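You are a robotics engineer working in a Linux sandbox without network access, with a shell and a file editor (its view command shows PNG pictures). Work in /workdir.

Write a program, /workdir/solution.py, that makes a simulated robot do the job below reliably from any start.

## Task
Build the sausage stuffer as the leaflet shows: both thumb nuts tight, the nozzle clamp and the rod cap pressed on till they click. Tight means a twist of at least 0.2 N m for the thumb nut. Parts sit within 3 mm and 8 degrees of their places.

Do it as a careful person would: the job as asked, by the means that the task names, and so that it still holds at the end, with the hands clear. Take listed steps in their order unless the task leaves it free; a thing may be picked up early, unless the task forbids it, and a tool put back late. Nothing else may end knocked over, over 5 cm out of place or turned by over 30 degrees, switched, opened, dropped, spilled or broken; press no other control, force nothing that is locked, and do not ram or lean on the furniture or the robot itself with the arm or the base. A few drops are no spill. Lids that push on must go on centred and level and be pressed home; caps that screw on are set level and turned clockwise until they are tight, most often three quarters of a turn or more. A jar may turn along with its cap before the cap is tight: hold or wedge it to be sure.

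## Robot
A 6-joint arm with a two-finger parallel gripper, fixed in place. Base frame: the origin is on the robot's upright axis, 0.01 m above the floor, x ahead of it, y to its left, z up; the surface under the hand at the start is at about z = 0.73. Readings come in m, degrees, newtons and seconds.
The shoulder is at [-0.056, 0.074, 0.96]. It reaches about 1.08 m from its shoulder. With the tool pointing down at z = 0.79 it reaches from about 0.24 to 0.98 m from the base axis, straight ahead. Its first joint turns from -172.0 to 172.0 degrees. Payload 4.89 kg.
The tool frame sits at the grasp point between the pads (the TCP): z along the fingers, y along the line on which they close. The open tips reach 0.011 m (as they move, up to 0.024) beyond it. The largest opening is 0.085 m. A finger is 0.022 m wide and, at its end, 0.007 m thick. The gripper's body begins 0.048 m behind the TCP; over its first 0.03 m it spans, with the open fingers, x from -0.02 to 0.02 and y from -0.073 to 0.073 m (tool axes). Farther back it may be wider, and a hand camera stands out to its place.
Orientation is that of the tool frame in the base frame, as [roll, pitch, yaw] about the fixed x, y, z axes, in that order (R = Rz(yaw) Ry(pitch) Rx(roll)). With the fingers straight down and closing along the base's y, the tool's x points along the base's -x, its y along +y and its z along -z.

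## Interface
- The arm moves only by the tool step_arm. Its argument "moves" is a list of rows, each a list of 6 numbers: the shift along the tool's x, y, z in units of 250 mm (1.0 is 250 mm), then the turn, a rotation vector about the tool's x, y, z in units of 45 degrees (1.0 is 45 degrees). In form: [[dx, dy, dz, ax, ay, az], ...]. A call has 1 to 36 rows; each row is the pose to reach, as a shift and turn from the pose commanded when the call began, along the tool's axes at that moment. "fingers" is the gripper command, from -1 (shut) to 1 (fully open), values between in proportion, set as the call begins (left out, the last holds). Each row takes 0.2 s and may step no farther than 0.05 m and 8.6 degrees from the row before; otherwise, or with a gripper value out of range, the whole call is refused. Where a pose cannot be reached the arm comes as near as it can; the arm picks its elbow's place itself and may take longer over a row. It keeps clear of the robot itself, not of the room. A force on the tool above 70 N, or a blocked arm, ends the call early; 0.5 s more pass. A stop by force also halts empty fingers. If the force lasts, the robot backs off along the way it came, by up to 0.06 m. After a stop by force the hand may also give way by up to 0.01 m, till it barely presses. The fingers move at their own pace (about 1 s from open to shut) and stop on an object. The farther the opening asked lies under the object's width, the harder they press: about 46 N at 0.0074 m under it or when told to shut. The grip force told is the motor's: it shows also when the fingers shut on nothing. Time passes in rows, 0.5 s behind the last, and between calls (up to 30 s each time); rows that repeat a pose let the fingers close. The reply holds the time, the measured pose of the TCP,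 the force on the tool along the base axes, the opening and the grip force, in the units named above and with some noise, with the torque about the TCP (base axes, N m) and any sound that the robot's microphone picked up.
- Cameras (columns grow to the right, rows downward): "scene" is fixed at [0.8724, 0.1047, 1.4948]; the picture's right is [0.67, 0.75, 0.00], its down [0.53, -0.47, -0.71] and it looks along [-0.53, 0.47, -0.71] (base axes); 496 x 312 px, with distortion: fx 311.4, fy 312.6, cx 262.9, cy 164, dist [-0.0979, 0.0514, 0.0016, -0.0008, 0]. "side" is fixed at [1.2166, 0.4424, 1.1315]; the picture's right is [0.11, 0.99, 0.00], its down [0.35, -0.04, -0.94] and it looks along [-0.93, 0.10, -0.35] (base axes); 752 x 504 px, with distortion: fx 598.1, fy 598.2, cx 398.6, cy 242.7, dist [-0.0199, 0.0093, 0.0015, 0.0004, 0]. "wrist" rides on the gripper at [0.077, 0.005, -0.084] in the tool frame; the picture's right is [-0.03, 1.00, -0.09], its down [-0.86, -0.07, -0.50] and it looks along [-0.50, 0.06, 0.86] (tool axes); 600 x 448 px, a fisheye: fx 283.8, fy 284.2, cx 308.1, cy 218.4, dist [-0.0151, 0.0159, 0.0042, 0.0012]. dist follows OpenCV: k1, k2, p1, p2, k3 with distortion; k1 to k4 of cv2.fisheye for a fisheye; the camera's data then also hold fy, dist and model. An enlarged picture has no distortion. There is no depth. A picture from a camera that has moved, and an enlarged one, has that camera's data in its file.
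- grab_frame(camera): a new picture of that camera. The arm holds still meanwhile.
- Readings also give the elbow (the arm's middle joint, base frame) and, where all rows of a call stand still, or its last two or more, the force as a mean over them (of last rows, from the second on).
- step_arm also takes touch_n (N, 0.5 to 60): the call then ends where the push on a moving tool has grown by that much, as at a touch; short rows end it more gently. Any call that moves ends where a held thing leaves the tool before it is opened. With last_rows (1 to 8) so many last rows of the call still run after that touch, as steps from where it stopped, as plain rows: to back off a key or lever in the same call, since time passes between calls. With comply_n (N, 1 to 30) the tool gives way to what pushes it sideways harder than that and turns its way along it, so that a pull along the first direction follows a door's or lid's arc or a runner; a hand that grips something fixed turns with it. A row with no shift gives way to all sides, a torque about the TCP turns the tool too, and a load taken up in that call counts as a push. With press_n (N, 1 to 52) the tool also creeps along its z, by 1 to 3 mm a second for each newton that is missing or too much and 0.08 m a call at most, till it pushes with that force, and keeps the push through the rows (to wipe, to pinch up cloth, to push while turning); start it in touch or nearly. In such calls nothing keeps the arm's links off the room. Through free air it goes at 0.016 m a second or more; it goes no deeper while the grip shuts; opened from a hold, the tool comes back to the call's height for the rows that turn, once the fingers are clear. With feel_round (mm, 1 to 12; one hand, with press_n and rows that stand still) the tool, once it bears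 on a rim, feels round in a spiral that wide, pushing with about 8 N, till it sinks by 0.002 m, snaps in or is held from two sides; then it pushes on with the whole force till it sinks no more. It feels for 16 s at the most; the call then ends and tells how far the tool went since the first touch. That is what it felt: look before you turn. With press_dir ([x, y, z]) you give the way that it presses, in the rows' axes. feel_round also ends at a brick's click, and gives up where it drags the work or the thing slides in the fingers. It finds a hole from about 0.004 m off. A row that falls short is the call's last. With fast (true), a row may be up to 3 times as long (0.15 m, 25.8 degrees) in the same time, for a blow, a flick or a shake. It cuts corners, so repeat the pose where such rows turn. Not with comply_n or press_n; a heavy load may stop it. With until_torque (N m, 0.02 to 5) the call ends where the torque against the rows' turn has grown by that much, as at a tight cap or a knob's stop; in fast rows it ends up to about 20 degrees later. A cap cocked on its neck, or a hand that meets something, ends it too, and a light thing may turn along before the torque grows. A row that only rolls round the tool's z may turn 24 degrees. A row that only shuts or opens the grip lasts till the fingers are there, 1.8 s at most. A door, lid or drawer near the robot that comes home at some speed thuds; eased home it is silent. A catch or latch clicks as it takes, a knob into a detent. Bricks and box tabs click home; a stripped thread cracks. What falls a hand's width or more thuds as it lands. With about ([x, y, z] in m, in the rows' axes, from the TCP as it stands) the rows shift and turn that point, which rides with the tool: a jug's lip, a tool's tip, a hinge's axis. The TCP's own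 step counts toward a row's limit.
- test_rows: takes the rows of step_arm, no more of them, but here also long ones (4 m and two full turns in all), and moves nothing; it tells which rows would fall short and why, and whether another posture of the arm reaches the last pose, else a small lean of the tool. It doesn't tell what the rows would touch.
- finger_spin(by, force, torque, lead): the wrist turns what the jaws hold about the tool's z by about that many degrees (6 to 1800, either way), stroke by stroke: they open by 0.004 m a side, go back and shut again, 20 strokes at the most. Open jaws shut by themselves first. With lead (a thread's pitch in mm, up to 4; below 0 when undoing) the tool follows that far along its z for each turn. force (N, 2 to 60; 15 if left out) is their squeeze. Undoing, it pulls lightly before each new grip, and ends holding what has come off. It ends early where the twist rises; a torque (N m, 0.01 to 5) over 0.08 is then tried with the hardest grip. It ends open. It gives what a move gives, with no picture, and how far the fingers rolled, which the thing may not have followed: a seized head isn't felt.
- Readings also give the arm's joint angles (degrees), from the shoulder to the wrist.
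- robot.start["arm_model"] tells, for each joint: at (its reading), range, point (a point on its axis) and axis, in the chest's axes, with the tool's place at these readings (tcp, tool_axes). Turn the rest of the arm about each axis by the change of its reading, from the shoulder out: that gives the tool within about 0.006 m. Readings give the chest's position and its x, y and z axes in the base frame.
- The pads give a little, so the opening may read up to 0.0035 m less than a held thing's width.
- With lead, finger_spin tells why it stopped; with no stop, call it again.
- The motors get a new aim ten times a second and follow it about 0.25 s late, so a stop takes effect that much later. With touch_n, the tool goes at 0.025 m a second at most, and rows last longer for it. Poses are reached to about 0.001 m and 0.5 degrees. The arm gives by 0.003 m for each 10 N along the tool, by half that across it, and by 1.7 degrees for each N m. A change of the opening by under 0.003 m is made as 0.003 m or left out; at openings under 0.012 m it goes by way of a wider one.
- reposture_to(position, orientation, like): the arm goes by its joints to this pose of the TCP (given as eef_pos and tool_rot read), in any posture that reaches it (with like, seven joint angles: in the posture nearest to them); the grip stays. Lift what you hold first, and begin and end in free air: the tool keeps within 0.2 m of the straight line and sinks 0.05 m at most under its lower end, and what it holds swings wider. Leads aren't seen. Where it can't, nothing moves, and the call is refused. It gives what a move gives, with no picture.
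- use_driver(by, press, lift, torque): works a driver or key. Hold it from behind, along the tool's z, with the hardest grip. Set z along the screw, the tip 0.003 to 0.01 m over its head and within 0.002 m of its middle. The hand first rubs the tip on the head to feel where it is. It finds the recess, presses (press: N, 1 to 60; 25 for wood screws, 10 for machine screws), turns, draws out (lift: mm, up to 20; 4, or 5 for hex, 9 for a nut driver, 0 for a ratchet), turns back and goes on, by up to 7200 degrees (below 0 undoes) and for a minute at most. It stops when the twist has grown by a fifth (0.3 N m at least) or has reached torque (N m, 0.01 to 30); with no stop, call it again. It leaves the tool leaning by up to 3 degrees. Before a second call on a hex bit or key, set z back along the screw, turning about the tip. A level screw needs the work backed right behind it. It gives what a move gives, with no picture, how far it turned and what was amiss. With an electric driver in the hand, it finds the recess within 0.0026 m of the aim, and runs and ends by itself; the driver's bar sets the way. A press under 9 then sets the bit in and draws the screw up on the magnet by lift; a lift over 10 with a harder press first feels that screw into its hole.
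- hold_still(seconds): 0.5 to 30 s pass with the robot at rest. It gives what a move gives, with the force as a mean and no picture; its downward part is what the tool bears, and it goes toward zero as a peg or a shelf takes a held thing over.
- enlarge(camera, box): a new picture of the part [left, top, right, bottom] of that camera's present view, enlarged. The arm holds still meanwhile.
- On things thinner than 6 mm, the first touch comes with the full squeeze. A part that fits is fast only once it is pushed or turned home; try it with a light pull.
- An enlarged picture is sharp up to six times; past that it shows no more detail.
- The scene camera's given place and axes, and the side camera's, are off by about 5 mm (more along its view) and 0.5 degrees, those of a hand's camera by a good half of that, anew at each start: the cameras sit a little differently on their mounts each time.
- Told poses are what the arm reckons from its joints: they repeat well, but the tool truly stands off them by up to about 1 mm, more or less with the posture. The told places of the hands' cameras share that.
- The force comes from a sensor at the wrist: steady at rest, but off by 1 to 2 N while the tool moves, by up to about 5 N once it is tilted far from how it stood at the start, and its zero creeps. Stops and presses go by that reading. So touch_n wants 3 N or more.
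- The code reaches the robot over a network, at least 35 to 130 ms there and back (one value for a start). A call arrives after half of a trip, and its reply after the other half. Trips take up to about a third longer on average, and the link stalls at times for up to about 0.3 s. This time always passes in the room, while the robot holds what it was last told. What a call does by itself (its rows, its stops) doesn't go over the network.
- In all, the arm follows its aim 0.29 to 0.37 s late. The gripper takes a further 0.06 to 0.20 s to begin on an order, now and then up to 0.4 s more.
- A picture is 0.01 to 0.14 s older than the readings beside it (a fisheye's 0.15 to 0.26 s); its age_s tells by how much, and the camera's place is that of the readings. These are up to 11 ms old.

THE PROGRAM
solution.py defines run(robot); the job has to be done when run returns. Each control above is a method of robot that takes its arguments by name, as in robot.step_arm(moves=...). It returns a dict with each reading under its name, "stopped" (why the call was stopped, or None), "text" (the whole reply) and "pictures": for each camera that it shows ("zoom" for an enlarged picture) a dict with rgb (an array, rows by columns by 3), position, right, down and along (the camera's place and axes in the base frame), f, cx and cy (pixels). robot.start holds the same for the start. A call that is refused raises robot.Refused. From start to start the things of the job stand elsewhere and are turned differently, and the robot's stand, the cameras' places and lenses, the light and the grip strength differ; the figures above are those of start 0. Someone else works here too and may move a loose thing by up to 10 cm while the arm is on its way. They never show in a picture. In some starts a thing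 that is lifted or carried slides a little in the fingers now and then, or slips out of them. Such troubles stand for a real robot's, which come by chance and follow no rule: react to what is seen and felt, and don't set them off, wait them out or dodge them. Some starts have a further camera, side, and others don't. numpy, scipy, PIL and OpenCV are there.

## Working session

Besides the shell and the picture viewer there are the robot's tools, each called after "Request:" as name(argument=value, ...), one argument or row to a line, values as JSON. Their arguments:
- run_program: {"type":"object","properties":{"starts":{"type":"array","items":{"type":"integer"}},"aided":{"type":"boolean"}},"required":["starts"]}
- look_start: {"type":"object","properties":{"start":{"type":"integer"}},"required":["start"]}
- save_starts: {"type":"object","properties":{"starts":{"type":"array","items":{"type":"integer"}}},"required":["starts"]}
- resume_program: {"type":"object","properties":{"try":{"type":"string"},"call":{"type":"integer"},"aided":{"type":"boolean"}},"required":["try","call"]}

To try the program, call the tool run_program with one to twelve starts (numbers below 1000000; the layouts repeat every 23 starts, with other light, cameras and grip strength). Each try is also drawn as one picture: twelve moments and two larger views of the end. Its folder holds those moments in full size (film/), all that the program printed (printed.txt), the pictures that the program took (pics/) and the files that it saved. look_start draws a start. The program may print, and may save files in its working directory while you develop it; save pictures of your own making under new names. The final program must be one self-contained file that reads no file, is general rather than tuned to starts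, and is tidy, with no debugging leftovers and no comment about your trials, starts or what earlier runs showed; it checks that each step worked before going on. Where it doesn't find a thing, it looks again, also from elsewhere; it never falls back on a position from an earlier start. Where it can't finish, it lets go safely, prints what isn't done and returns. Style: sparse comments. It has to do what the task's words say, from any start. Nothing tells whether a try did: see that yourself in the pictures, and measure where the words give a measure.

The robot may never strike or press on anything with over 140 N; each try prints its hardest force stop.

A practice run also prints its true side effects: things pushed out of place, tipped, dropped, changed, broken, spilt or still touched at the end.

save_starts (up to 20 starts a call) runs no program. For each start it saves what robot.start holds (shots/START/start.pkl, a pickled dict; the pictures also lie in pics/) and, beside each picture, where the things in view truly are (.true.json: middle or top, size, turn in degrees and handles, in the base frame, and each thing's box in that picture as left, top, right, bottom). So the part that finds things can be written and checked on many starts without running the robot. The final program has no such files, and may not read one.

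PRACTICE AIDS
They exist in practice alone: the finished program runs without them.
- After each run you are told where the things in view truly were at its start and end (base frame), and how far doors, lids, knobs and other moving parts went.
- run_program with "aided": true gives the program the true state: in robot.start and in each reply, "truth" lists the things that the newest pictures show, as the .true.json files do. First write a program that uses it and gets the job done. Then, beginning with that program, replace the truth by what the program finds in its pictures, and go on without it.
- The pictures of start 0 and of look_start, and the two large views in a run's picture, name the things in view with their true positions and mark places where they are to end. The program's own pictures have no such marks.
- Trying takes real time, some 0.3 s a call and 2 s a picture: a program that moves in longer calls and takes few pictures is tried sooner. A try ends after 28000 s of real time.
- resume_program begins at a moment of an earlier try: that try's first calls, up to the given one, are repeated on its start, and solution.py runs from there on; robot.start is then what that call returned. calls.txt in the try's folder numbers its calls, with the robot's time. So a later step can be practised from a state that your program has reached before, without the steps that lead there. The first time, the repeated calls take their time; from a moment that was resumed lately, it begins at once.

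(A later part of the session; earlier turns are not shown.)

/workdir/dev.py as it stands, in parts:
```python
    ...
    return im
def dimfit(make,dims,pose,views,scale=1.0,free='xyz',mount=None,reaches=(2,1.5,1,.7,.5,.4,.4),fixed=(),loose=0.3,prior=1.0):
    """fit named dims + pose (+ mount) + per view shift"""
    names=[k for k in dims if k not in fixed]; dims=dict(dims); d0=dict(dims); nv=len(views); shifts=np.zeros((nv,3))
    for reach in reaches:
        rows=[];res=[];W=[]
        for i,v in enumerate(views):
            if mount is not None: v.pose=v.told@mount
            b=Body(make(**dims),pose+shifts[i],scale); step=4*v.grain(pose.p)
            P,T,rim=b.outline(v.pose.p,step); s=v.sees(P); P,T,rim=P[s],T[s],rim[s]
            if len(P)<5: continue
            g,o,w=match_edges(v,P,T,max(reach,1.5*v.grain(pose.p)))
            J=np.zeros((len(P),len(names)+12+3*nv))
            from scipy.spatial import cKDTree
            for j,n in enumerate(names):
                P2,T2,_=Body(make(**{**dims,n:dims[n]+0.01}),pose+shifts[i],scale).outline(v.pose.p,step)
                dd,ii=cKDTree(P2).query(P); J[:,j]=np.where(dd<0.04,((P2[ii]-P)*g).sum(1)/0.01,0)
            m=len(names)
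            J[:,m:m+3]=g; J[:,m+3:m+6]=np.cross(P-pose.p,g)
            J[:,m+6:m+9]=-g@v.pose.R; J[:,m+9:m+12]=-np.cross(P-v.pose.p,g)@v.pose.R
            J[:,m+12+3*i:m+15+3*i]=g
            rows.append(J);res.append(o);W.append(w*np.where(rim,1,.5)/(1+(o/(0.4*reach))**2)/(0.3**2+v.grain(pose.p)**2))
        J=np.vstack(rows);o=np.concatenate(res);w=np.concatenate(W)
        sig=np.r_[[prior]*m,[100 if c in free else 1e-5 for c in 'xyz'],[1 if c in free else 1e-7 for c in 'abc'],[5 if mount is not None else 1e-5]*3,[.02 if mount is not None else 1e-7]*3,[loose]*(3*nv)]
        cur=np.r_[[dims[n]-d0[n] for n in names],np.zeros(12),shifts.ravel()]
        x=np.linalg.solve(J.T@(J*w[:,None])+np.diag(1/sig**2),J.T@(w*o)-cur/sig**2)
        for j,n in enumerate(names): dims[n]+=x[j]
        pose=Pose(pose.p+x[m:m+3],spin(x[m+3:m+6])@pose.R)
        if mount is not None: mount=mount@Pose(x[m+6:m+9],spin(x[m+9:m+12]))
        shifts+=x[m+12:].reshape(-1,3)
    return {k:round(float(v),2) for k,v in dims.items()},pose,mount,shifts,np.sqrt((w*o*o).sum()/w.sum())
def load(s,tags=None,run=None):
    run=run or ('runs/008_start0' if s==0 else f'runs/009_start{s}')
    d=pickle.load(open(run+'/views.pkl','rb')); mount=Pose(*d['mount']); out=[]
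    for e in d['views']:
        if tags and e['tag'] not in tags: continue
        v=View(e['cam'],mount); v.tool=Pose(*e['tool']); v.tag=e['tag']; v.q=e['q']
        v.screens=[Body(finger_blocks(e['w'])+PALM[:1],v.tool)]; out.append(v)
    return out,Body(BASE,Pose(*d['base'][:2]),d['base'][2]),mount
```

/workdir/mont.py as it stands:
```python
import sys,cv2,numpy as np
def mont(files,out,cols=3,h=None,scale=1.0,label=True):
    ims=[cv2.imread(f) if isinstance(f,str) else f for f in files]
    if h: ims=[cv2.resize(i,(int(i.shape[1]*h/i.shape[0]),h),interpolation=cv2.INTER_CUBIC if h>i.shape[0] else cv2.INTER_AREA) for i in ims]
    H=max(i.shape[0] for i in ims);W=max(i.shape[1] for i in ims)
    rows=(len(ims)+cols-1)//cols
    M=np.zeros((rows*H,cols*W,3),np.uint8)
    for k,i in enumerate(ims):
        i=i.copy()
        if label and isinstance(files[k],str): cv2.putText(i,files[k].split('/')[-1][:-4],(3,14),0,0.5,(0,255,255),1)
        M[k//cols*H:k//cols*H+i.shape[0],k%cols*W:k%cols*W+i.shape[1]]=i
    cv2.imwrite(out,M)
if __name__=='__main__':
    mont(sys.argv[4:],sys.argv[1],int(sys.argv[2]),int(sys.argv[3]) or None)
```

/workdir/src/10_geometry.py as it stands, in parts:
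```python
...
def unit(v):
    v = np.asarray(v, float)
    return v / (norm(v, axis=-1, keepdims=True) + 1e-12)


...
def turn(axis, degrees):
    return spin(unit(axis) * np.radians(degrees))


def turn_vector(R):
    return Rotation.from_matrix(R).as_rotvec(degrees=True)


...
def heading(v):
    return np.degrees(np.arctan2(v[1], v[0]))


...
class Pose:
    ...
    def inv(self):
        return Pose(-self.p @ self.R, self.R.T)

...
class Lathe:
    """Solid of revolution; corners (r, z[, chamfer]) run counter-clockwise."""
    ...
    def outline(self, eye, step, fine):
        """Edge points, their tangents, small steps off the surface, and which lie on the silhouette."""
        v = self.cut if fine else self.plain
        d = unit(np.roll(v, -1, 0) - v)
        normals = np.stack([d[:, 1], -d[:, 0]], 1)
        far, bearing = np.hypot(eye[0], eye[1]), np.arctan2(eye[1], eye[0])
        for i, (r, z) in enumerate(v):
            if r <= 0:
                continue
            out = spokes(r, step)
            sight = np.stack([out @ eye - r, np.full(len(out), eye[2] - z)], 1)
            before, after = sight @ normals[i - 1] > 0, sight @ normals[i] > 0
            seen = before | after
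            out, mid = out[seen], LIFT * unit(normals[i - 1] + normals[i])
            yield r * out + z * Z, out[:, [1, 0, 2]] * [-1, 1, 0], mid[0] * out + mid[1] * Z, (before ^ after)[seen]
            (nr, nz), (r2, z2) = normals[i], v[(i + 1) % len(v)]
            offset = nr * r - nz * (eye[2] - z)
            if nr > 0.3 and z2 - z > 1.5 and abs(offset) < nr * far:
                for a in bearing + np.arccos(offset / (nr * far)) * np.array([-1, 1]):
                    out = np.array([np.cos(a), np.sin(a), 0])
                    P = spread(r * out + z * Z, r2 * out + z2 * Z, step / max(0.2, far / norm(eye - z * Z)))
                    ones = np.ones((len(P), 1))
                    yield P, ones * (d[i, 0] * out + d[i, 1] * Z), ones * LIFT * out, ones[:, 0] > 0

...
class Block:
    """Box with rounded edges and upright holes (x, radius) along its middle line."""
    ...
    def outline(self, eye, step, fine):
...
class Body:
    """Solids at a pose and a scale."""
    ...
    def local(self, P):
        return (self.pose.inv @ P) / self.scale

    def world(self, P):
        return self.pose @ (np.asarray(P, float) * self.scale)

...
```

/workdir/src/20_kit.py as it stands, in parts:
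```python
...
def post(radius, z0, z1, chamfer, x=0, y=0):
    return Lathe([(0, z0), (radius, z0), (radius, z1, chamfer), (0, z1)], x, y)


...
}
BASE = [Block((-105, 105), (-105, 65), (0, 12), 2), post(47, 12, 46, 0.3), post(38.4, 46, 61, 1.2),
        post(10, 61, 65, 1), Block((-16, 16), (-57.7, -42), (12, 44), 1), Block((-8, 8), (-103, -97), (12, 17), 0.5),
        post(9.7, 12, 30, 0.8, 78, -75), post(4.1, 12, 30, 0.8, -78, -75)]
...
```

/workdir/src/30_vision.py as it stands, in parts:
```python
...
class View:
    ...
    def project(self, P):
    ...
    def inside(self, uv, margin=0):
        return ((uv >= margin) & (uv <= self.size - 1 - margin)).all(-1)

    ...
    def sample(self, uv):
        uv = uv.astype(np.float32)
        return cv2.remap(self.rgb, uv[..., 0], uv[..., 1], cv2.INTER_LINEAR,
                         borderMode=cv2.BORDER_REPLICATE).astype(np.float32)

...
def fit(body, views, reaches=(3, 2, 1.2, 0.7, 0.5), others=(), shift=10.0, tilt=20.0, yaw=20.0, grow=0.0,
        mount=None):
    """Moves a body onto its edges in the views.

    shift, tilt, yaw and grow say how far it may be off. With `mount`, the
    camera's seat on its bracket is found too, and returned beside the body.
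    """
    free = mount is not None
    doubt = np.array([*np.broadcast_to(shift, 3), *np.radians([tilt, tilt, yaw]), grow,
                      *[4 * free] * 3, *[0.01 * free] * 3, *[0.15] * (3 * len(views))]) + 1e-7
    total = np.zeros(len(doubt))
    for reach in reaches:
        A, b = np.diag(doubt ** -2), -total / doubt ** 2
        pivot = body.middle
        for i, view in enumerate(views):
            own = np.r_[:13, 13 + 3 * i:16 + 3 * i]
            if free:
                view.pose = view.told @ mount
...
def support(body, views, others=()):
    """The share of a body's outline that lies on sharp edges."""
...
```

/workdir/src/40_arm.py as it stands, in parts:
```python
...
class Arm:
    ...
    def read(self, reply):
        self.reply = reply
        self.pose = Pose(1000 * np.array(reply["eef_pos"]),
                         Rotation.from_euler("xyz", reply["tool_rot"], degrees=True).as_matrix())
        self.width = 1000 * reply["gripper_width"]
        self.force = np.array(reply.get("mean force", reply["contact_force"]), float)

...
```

View /workdir/v/a.png

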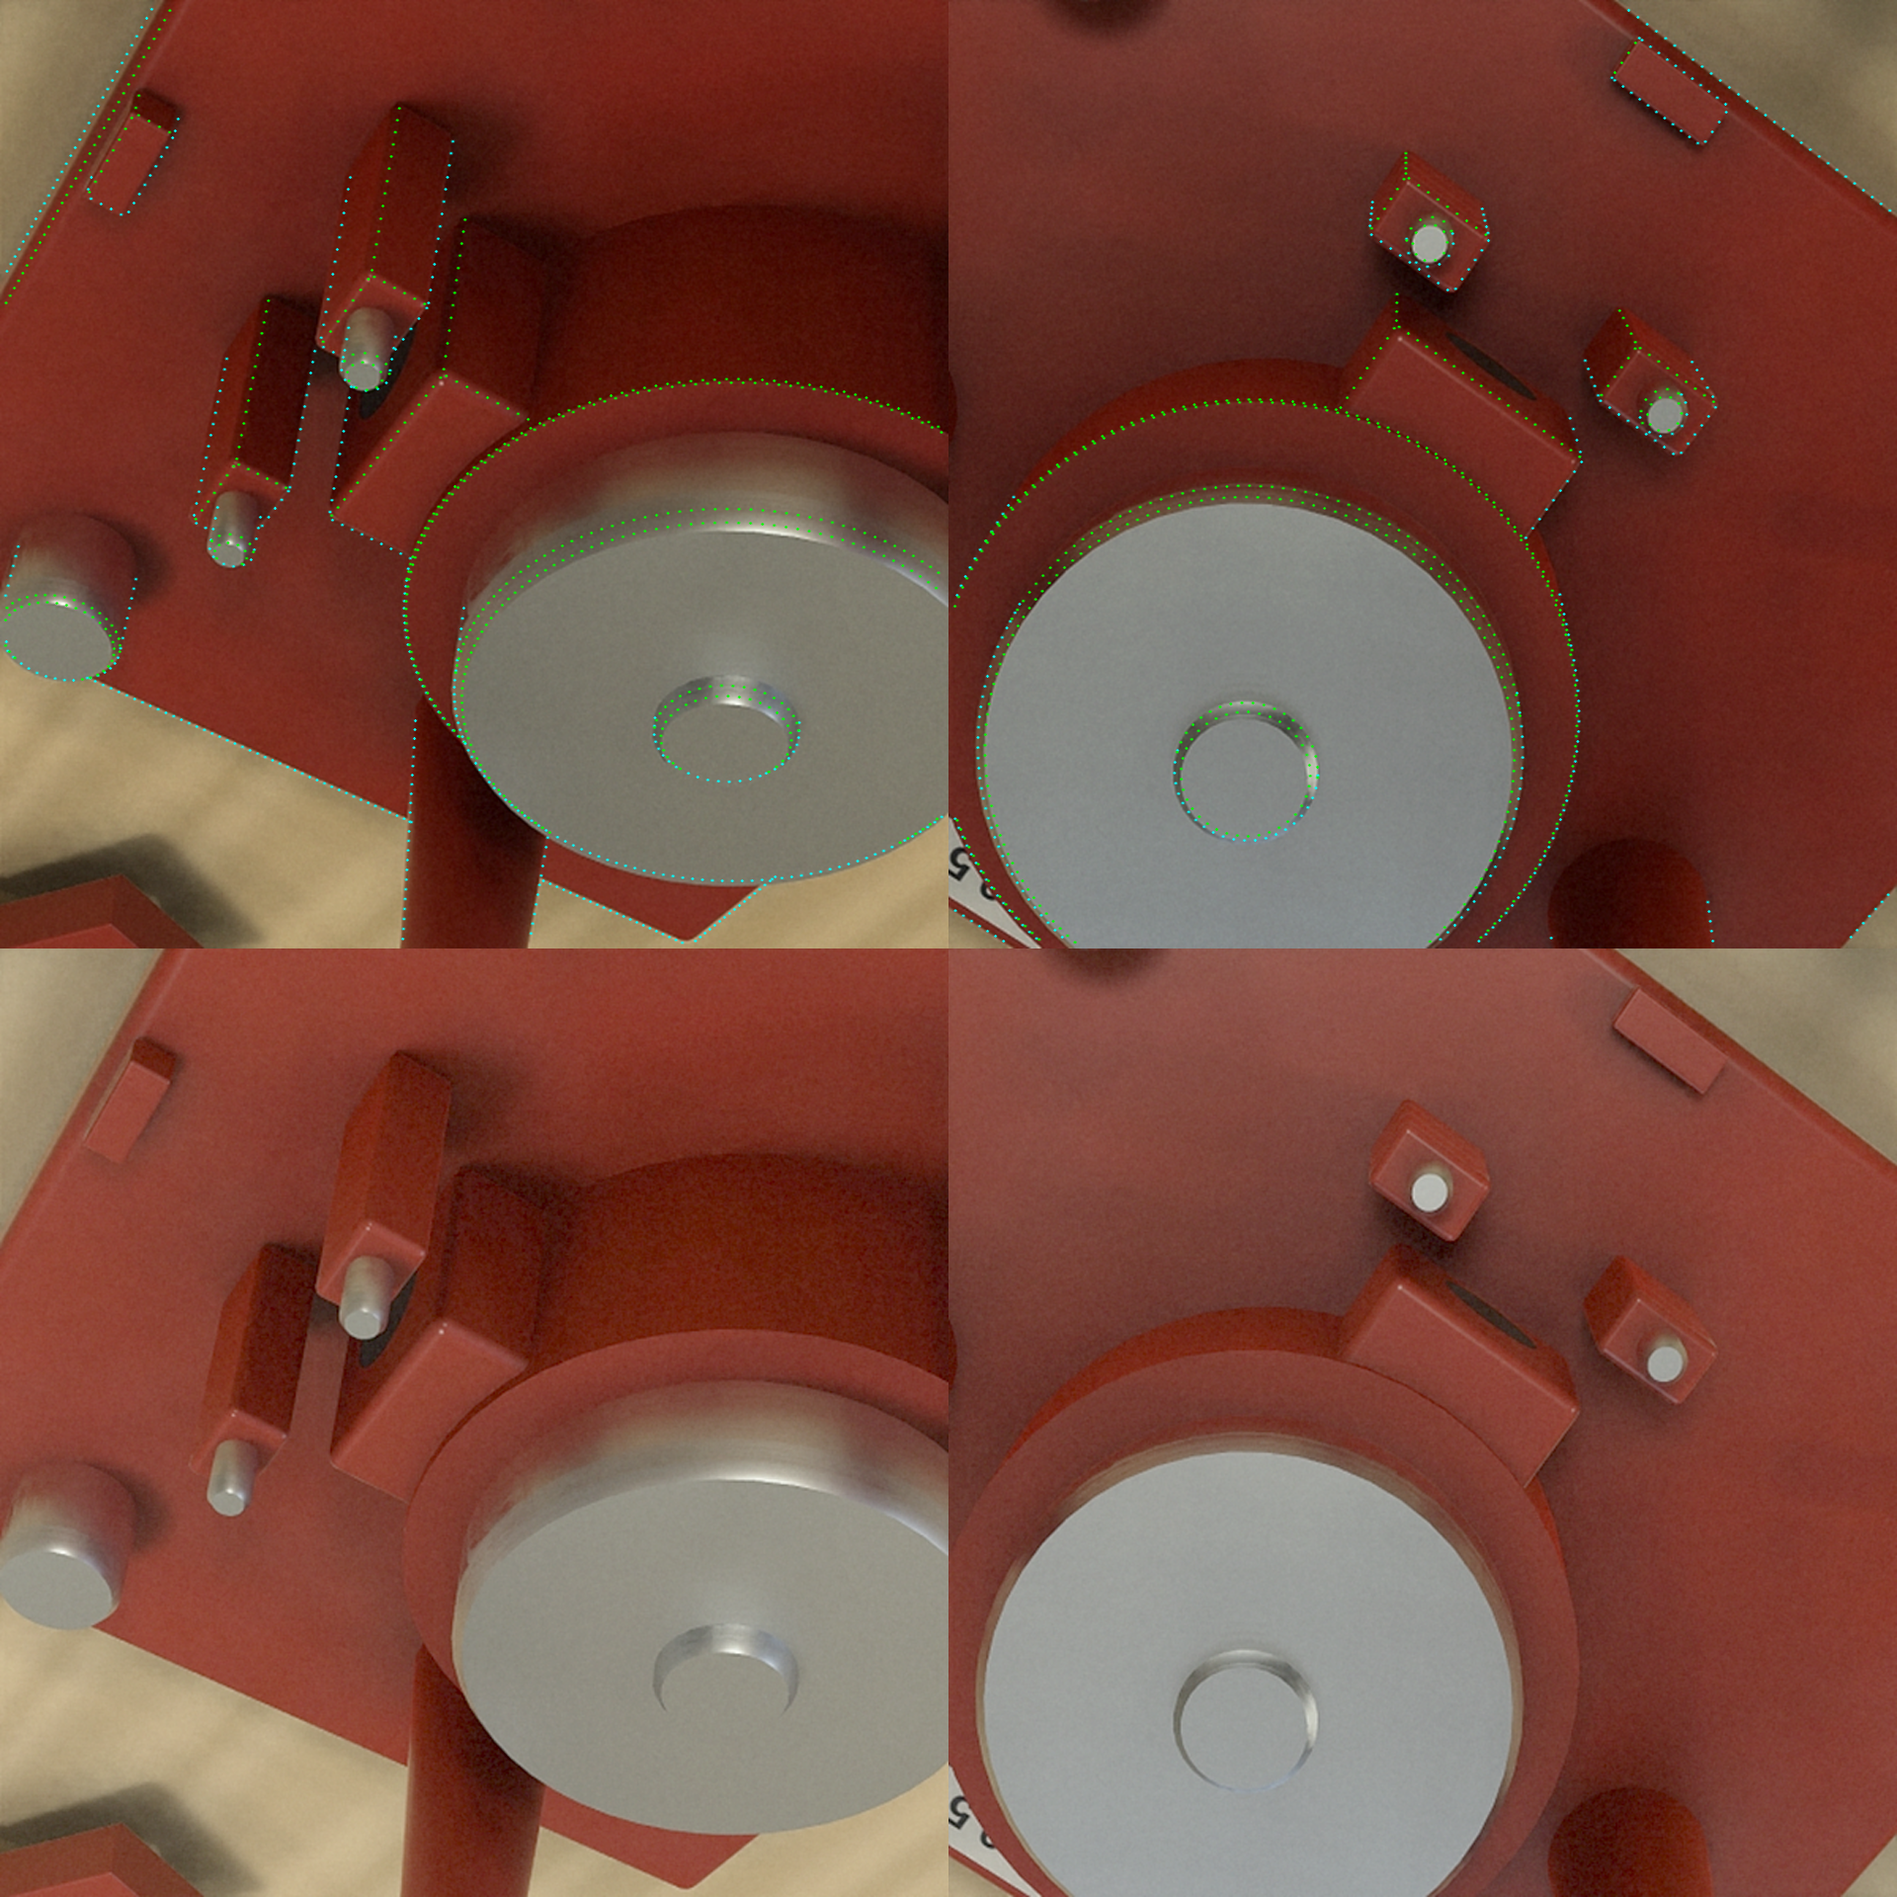

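```bash
cd /workdir && python3 - <<'EOF'
import re
s=open('src/10_geometry.py').read()
s=s.replace("""            seen = before | after
""","""            crease = max(abs(normals[i - 1, 1]), abs(normals[i, 1])) > 0.99
            seen = before | after if crease else before ^ after
""")
open('src/10_geometry.py','w').write(s)
s=open('dev.py').read()
s=s.replace("""                P2,T2,_=Body(make(**{**dims,n:dims[n]+0.01}),pose+shifts[i],scale).outline(v.pose.p,step)
                dd,ii=cKDTree(P2).query(P); J[:,j]=np.where(dd<0.04,((P2[ii]-P)*g).sum(1)/0.01,0)
""","""                S2=[q for q,o_ in zip(make(**{**dims,n:dims[n]+0.01}),b.solids) if key(q)!=key(o_)]
                P2=[b.world(q.at@e[0]) for q in S2 for e in q.outline(q.at.inv@b.local(v.pose.p),step,True)]
                if not P2: continue
                P2=np.concatenate(P2)
                if not len(P2): continue
                dd,ii=cKDTree(P2).query(P); J[:,j]=np.where(dd<0.04,((P2[ii]-P)*g).sum(1)/0.01,0)
""").replace("def dimfit(","""def key(q): return tuple(q.at.p)+(tuple(q.cut.ravel()) if isinstance(q,Lathe) else (*q.lo,*q.hi,q.rounding,q.holes))
def dimfit(""")
open('dev.py','w').write(s)
EOF
cat > m_base.py <<'EOF'
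from dev import *
def make(**d):
    g=type('o',(),d)
    S=[Block((-g.px,g.px),(g.py0,g.py1),(g.pz0,g.pz),g.pr),post(g.hr,g.pz,g.hz,.2),post(g.br,g.hz,g.bz,g.bc),post(g.nr,g.bz,g.nz,g.nc),
       Block((-g.ox,g.ox),(g.oy,-42),(g.pz,g.oz),1),Block((-g.rx,g.rx),(g.ry0,g.ry1),(g.pz,g.rz),.5),
       post(g.g1,g.pz,g.gz,g.gc,g.gx,g.gy),post(g.g2,g.pz,g.gz,g.gc,-g.gx,g.gy)]
    for s in(-1,1):
        S+=[Lathe([(0,g.pz),(g.c0,g.pz),(g.c1,g.cz),(0,g.cz)],s*g.tx),post(g.tr,g.cz,g.tz,g.tc,s*g.tx),
            Block((s*g.sx0,s*g.sx1),(g.sy0,g.sy1),(g.pz,g.sz),1),post(g.ir,g.sz,g.iz,g.ic,s*g.ix,g.iy)]
    return S
dims=dict(px=105,py0=-105,py1=65,pz0=0,pz=12,pr=2,hr=47,hz=46,br=38.4,bz=62,bc=1.2,nr=10,nz=66,nc=1.2,ox=16,oy=-57.7,oz=44.5,rx=8,ry0=-103,ry1=-97,rz=17,
 g1=9.7,g2=4.1,gz=30,gc=1,gx=78,gy=-75,c0=13,c1=9.4,cz=72,tx=72,tr=4,tz=179,tc=1,sx0=12,sx1=26,sy0=-73.7,sy1=-65,sz=46,ir=3,iz=55,ic=.8,ix=19,iy=-69.4)
SC=[.949,.9535,.961,.976,.9535,.965,.932,.976]
def one(s):
    V,b,mount=load(s,['base','base2']); d,pose=dims,Pose(b.pose.p,turn(Z,heading(b.pose.R[:,0])))
    for k in range(2):
        d,pose,mount,sh,rms=dimfit(make,d,pose,V,scale=SC[s],free='xyzabc',mount=mount,fixed=('pz','pr'),reaches=(3,2,1.5,1,.7,.5) if k==0 else (1,.7,.5,.5),prior=2)
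    return d,pose.p,turn_vector(pose.R),mount.p,turn_vector(mount.R),sh,rms,support(Body(make(**d),pose,SC[s]),V)
if __name__=='__main__':
    from multiprocessing import Pool
    R=Pool(2).map(one,range(8)); pickle.dump(R,open('basefit.pkl','wb'))
    for k in dims: a=np.array([r[0][k] for r in R]); print(k,dims[k],a,round(np.median(a),2))
    for r in R: print(r[1],r[2],r[3],r[4],r[5].std(0),r[6:])
EOF
time OMP_NUM_THREADS=1 OPENBLAS_NUM_THREADS=1 python3 m_base.py
```

```text
px 105 [105.48 105.1  104.92 104.36 105.66 105.1  106.64 104.11] 105.1
py0 -105 [-105.39 -105.08 -104.92 -104.39 -105.6  -104.99 -105.1  -104.17] -105.04
py1 65 [65.24 65.04 64.87 64.5  65.35 64.99 66.01 64.32] 65.02
pz0 0 [ 3.46  3.08  3.33  3.47 -0.47  0.13  0.97  3.48] 3.2
pz 12 [12. 12. 12. 12. 12. 12. 12. 12.] 12.0
pr 2 [2. 2. 2. 2. 2. 2. 2. 2.] 2.0
hr 47 [47.41 47.29 47.2  46.91 47.55 47.23 48.05 46.78] 47.26
hz 46 [46.64 46.51 46.29 46.37 46.69 46.58 46.99 46.21] 46.54
br 38.4 [38.56 37.08 37.31 38.15 38.56 38.42 37.74 38.07] 38.11
bz 62 [62.77 62.72 62.51 62.35 62.96 62.68 63.44 62.1 ] 62.7
bc 1.2 [ 1.43 -0.01  0.33  1.4   1.3   1.41  0.02  1.46] 1.35
nr 10 [ 9.97  9.93  9.92  9.9   9.32  9.94 10.1   9.83] 9.93
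nz 66 [66.76 66.56 66.34 66.26 66.98 66.65 67.35 66.07] 66.6
nc 1.2 [1.16 1.13 1.14 1.17 0.47 1.15 1.15 1.14] 1.14
ox 16 [15.95 15.91 15.86 15.8  15.97 15.88 16.38 15.68] 15.9
oy -57.7 [-58.16 -57.98 -57.88 -57.59 -58.27 -57.96 -58.1  -57.39] -57.97
oz 44.5 [44.42 44.3  44.23 44.21 44.47 44.46 43.89 44.17] 44.26
rx 8 [8.02 7.94 7.89 7.96 8.06 7.81 8.01 7.93] 7.95
ry0 -103 [-103.45 -103.24 -103.02 -102.33 -103.89 -103.48 -104.89 -102.1 ] -103.34
ry1 -97 [-97.71 -97.37 -97.21 -96.69 -97.91 -97.19 -98.83 -96.51] -97.29
rz 17 [17.57 17.6  17.36 17.73 17.58 17.48 17.34 17.69] 17.58
g1 9.7 [10.17  9.94  9.99 10.07  9.96  9.11 10.14  9.03] 9.98
g2 4.1 [4.11 3.96 4.08 4.1  4.09 3.2  4.19 2.94] 4.08
gz 30 [30.47 30.39 30.32 30.39 30.5  30.55 30.57 30.39] 30.43
gc 1 [1.13 0.88 0.98 1.13 0.89 0.06 0.97 0.11] 0.93
gx 78 [78.51 78.29 78.1  77.67 78.69 78.27 79.47 77.51] 78.28
gy -75 [-75.51 -75.26 -75.09 -74.67 -75.63 -75.22 -76.45 -74.52] -75.24
c0 13 [12.97 12.88 12.87 12.89 12.97 12.94 13.12 12.77] 12.92
c1 9.4 [9.48 9.39 9.43 9.35 9.48 9.45 9.53 9.36] 9.44
cz 72 [72.83 72.57 72.4  72.3  72.99 72.69 73.5  72.06] 72.63
tx 72 [72.45 72.26 72.12 71.7  72.66 72.21 73.37 71.52] 72.24
tr 4 [4.02 3.97 3.98 3.95 3.99 4.01 4.02 3.95] 3.99
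tz 179 [180.91 180.37 179.9  179.22 181.1  180.28 180.9  178.49] 180.32
tc 1 [1.08 1.02 1.03 1.02 0.93 1.03 0.56 1.05] 1.02
sx0 12 [11.92 11.89 11.85 11.77 11.9  11.87 12.1  11.73] 11.88
sx1 26 [26.11 26.03 25.98 25.86 26.19 26.02 26.41 25.77] 26.02
sy0 -73.7 [-74.45 -74.23 -74.13 -73.65 -74.47 -74.16 -75.44 -73.44] -74.19
sy1 -65 [-65.22 -65.08 -64.98 -64.58 -65.42 -64.99 -66.1  -64.42] -65.04
sz 46 [46.5  46.42 46.28 46.31 46.56 46.49 46.93 46.12] 46.46
ir 3 [2.99 2.82 2.93 2.72 2.97 2.92 2.6  2.94] 2.92
iz 55 [55.62 55.59 55.33 55.33 55.74 55.56 56.17 55.13] 55.58
ic 0.8 [0.8  0.57 0.72 0.55 0.73 0.73 0.32 0.81] 0.72
ix 19 [19.12 19.05 19.04 18.88 19.2  19.05 19.36 18.87] 19.05
iy -69.4 [-69.86 -69.69 -69.56 -69.22 -70.03 -69.61 -70.84 -68.95] -69.65
[373.52 650.77 738.87] [-0.02 -0.04  4.65] [ 0.03  1.6  -1.26] [-0.14 -0.15 -0.37] [0.23 0.08 0.2 ] (np.float64(0.1013874001506953), np.float64(0.6827940043171368))
[564.02 498.86 745.9 ] [ 0.06  0.02 -0.53] [-2.43  2.7   2.03] [0.01 0.12 0.16] [0.14 0.23 0.22] (np.float64(0.10555550283811299), np.float64(0.6667248776912308))
[479.82 536.39 740.57] [-0.03  0.09  5.37] [-1.68  2.19 -0.53] [-0.05 -0.51  0.22] [0.11 0.11 0.23] (np.float64(0.12089497299053996), np.float64(0.6438608925144531))
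[517.95 580.83 755.26] [-0.02 -0.02 -2.94] [-0.24  0.71  3.34] [ 0.21 -0.37 -0.19] [0.19 0.08 0.1 ] (np.float64(0.10422907882929636), np.float64(0.6627493417968727))
[418.44 693.64 742.99] [-0.06  0.04  5.07] [-0.92  2.41 -6.87] [ 0.1  -0.55  0.  ] [0.16 0.06 0.23] (np.float64(0.12461401303552379), np.float64(0.6539789337382749))
[535.41 529.43 742.81] [-0.09 -0.06 -2.38] [-1.74  3.43 -5.49] [-0.06  0.13  0.22] [0.11 0.12 0.18] (np.float64(0.10804524158919993), np.float64(0.6819245646052152))
[513.89 562.93 742.65] [-0.2   0.01  4.1 ] [ 1.03  0.61 -2.59] [-0.2  -0.25  0.11] [0.22 0.15 0.35] (np.float64(0.12323197118511871), np.float64(0.6274745800179787))
[610.76 571.4  745.76] [ 0.05  0.08 -3.87] [-2.14 -1.41  3.28] [-0.15  0.05  0.31] [0.1  0.09 0.11] (np.float64(0.09469327832228325), np.float64(0.7433025384098255))
real	0m57.227s
user	1m49.253s
sys	0m0.905s
```

```bash
cd /workdir && python3 - <<'EOF'
s=open('src/20_kit.py').read()
i=s.index('BASE = [')
s=s[:i]+'''BASE = [Block((-105, 105), (-105, 65), (2.5, 12), 2.3), post(47.1, 12, 46, 0.2), post(38.3, 46, 62, 1.3),
        post(9.9, 62, 66, 1.15), Block((-16, 16), (-57.8, -42), (12, 44), 1),
        Block((-8, 8), (-103, -97), (12, 17), 0.5), post(10, 12, 30, 1, 78, -75), post(4, 12, 30, 1, -78, -75)]
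for side in (-1, 1):
    BASE += [Lathe([(0, 12), (12.9, 12), (9.4, 72), (0, 72)], 72 * side), post(4, 72, 179.4, 1, 72 * side),
             Block((11.9 * side, 26 * side), (-74, -64.9), (12, 46), 1), post(3, 46, 55, 0.8, 19 * side, -69.4)]
'''
open('src/20_kit.py','w').write(s)
s=open('src/30_vision.py').read()
s=s.replace("*[4 * free] * 3,","3 * free, 3 * free, 6 * free,")
open('src/30_vision.py','w').write(s)
EOF
cat > t.py <<'EOF'
from dev import *
R=pickle.load(open('basefit.pkl','rb'))
def one(s):
    V,b,m=load(s,['find','base']); out=''
    for v in V: v.pose=v.told
    b0=fit(Body(BASE,Pose(b.pose.p+[2,-2,3],turn(Z,heading(b.pose.R[:,0])+1)),.96),V[:1],(6,4,3,2,1),tilt=0)
    for sel in (range(1,len(V)),(1,2,5,6,len(V)-1)):
        t=time.time();W=[V[i] for i in sel]
        b,m=fit(b0,W,(8,8,6,6,4,4,3,3,2,2,1.2,1.2,.8,.8,.6,.6),tilt=0.1,grow=0.01,mount=Pose())
        out+=f'{s} {b.pose.p} {turn_vector(b.pose.R)} {b.scale:.4f} {m.p} {turn_vector(m.R)} {support(b,W):.2f} {time.time()-t:.1f}\n'
        if len(sel)>5: pickle.dump(((b.pose.p,b.pose.R,b.scale),(m.p,m.R)),open(f'cal{s}.pkl','wb'))
    return out
from multiprocessing import Pool
print(''.join(Pool(2).map(one,range(8))))
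EOF
export OMP_NUM_THREADS=1 OPENBLAS_NUM_THREADS=1; time python3 t.py
```

```text
0 [373.54 650.85 738.92] [-0.02 -0.01  4.61] 0.9559 [ 0.22  2.24 -2.21] [-0.09 -0.19 -0.34] 0.70 1.6
0 [373.63 650.84 738.8 ] [-0.02 -0.01  4.62] 0.9550 [ 0.19  2.1  -1.84] [-0.07 -0.18 -0.34] 0.71 1.0
1 [563.99 498.98 745.93] [ 0.04 -0.   -0.44] 0.9589 [-2.61  3.51  0.44] [0.08 0.17 0.09] 0.64 1.5
1 [563.93 499.06 746.09] [ 0.03  0.02 -0.45] 0.9585 [-2.51  3.62  0.43] [0.08 0.16 0.09] 0.65 1.0
2 [479.74 536.33 740.92] [-0.07  0.08  5.46] 0.9589 [-1.73  2.67 -0.14] [ 0.03 -0.49  0.14] 0.66 1.5
2 [479.72 536.37 741.06] [-0.06  0.09  5.45] 0.9589 [-1.74  2.96 -0.24] [ 0.05 -0.49  0.15] 0.67 1.0
3 [517.95 580.74 755.81] [-0.05 -0.03 -2.95] 0.9652 [-0.04  0.71  4.96] [ 0.26 -0.41 -0.19] 0.67 1.5
3 [518.07 580.72 756.03] [-0.04 -0.   -3.02] 0.9651 [0.03 0.81 4.7 ] [ 0.26 -0.42 -0.12] 0.67 1.0
4 [418.35 693.57 743.31] [-0.03  0.03  5.19] 0.9543 [-1.4   2.48 -5.  ] [ 0.16 -0.49 -0.11] 0.68 1.3
4 [418.36 693.56 743.21] [-0.03  0.04  5.17] 0.9545 [-1.42  2.61 -5.02] [ 0.18 -0.48 -0.09] 0.67 1.0
5 [535.37 529.27 743.33] [-0.09 -0.07 -2.38] 0.9566 [-1.88  2.98 -2.3 ] [-0.02  0.11  0.21] 0.68 1.5
5 [535.31 529.22 743.82] [-0.08 -0.04 -2.47] 0.9563 [-1.72  3.18 -2.54] [-0.03  0.08  0.29] 0.69 1.0
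6 [513.83 563.06 742.23] [-0.19 -0.04  4.39] 0.9569 [ 0.36  1.76 -5.93] [-0.14 -0.07 -0.13] 0.62 1.5
6 [513.74 563.   742.59] [-0.18 -0.    4.33] 0.9550 [ 0.44  2.22 -5.52] [-0.09 -0.11 -0.07] 0.63 1.0
7 [610.73 571.26 746.53] [ 0.01  0.07 -3.83] 0.9640 [-2.13 -0.98  4.28] [-0.08  0.07  0.25] 0.73 1.2
7 [610.78 571.29 746.36] [ 0.02  0.08 -3.85] 0.9640 [-2.14 -0.94  4.37] [-0.05  0.06  0.27] 0.73 1.0

real	0m10.391s
user	0m20.027s
sys	0m0.187s
```

```bash
cd /workdir && cat > t.py <<'EOF'
from dev import *
SC=[.949,.9535,.961,.976,.9535,.965,.932,.976]
def one(s):
    V,b,m=load(s,['find','base','survey']); out=''
    for v in V: v.pose=v.told
    b0=fit(Body(BASE,Pose(b.pose.p,turn(Z,heading(b.pose.R[:,0]))),SC[s]),V[:1],(6,4,3,2,1),tilt=0)
    for grow in (0.03,0):
        t=time.time();W=V
        b,m=fit(b0,W,(8,8,6,6,4,4,3,3,2,2,1.2,1.2,.8,.8,.6,.6),tilt=0.1,grow=grow,mount=Pose())
        out+=f'{s} {b.pose.p} {turn_vector(b.pose.R)} {b.scale:.4f} {m.p} {turn_vector(m.R)} {support(b,W):.2f} {time.time()-t:.1f}\n'
    pickle.dump(((b.pose.p,b.pose.R,b.scale),(m.p,m.R)),open(f'cal{s}.pkl','wb'))
    return out
from multiprocessing import Pool
print(''.join(Pool(2).map(one,range(8))))
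EOF
export OMP_NUM_THREADS=1 OPENBLAS_NUM_THREADS=1; time python3 t.py
```

```text
0 [373.5  650.69 739.21] [-0.03 -0.01  4.66] 0.9465 [-0.26  1.1   0.99] [-0.12 -0.15 -0.38] 0.70 4.2
0 [373.49 650.78 739.11] [-0.02 -0.01  4.65] 0.9490 [-0.19  1.23  0.42] [-0.13 -0.15 -0.36] 0.68 4.2
1 [564.05 498.79 746.13] [ 0.04  0.01 -0.57] 0.9499 [-2.27  2.69  3.7 ] [0.07 0.08 0.18] 0.64 4.2
1 [564.04 498.92 746.11] [ 0.05  0.03 -0.57] 0.9535 [-2.31  3.1   2.64] [0.09 0.09 0.19] 0.61 4.2
2 [479.77 536.36 740.94] [-0.08  0.08  5.38] 0.9582 [-1.47  2.55 -0.01] [ 0.01 -0.55  0.2 ] 0.66 4.1
2 [479.74 536.46 740.87] [-0.06  0.09  5.37] 0.9610 [-1.45  2.71 -0.77] [ 0.01 -0.55  0.21] 0.64 4.0
3 [518.02 580.91 755.55] [-0.06 -0.03 -2.9 ] 0.9725 [-0.31  1.29  2.16] [ 0.25 -0.37 -0.23] 0.65 4.2
3 [518.02 581.04 755.23] [-0.04 -0.02 -2.91] 0.9760 [-0.37  1.64  1.5 ] [ 0.29 -0.36 -0.21] 0.64 4.2
4 [418.35 693.56 743.27] [-0.04  0.02  5.13] 0.9501 [-1.11  1.94 -3.45] [ 0.12 -0.56 -0.07] 0.67 3.9
4 [418.31 693.7  742.92] [-0.01  0.04  5.12] 0.9535 [-1.22  2.07 -4.06] [ 0.13 -0.54 -0.05] 0.63 4.0
5 [535.41 529.42 743.06] [-0.1  -0.05 -2.37] 0.9624 [-1.91  3.55 -4.5 ] [0.   0.14 0.21] 0.67 4.0
5 [535.38 529.51 743.  ] [-0.09 -0.05 -2.37] 0.9650 [-1.9   3.73 -5.17] [-0.    0.15  0.22] 0.65 4.1
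6 [513.97 562.55 742.98] [-0.22  0.02  4.12] 0.9316 [ 0.48 -0.54  3.06] [-0.14 -0.2   0.11] 0.62 4.1
6 [513.97 562.57 742.97] [-0.22  0.02  4.12] 0.9320 [ 0.49 -0.5   2.95] [-0.14 -0.2   0.12] 0.62 4.0
7 [610.82 571.5  746.  ] [ 0.02  0.08 -3.88] 0.9732 [-2.1  -0.44  1.03] [-0.09  0.01  0.29] 0.71 3.6
7 [610.79 571.64 745.67] [ 0.03  0.1  -3.87] 0.9760 [-2.25 -0.36  0.56] [-0.09  0.03  0.3 ] 0.69 3.6

real	0m32.908s
user	1m4.776s
sys	0m0.203s
```

```bash
cd /workdir && sed -i 's/for grow in (0.03,0):/for grow in (0.03,):/' t.py && export OMP_NUM_THREADS=1 OPENBLAS_NUM_THREADS=1 && python3 t.py >/dev/null && python3 - <<'EOF'
s=open('dev.py').read()
s=s.replace("""    d=pickle.load(open(run+'/views.pkl','rb')); mount""","""    d=pickle.load(open(run+'/views.pkl','rb'))
    if '/008' in run or '/009' in run: d['base'],d['mount']=pickle.load(open(f'cal{s}.pkl','rb'))
    mount""")
open('dev.py','w').write(s)
EOF
cat > t.py <<'EOF'
from dev import *
ims=[]
for s in range(8):
    V,b,m=load(s,['find','survey','base'])
    xs=np.arange(-480,480,1.);ys=np.arange(200,-280,-1.);u,v=np.meshgrid(xs,ys)
    P=b.world(np.stack([u,v,0*u],-1)); acc=np.zeros(P.shape);W=np.zeros(u.shape)+1e-9
    for w in V:
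        uv=w.project(P); wt=w.inside(uv)*(unit(w.pose.p-P)[...,2]**40)
        acc+=w.sample(uv)*wt[...,None];W+=wt
    im=(acc/W[...,None]).astype('uint8')[...,::-1].copy()
    for x in range(-400,401,100):
        for y in range(-200,200,100): cv2.drawMarker(im,(x+480,200-y),(255,0,0),0,8)
    ims.append(im)
mont(ims,'v/a.png',2)
EOF
python3 t.py
```

```text
(no output)
```

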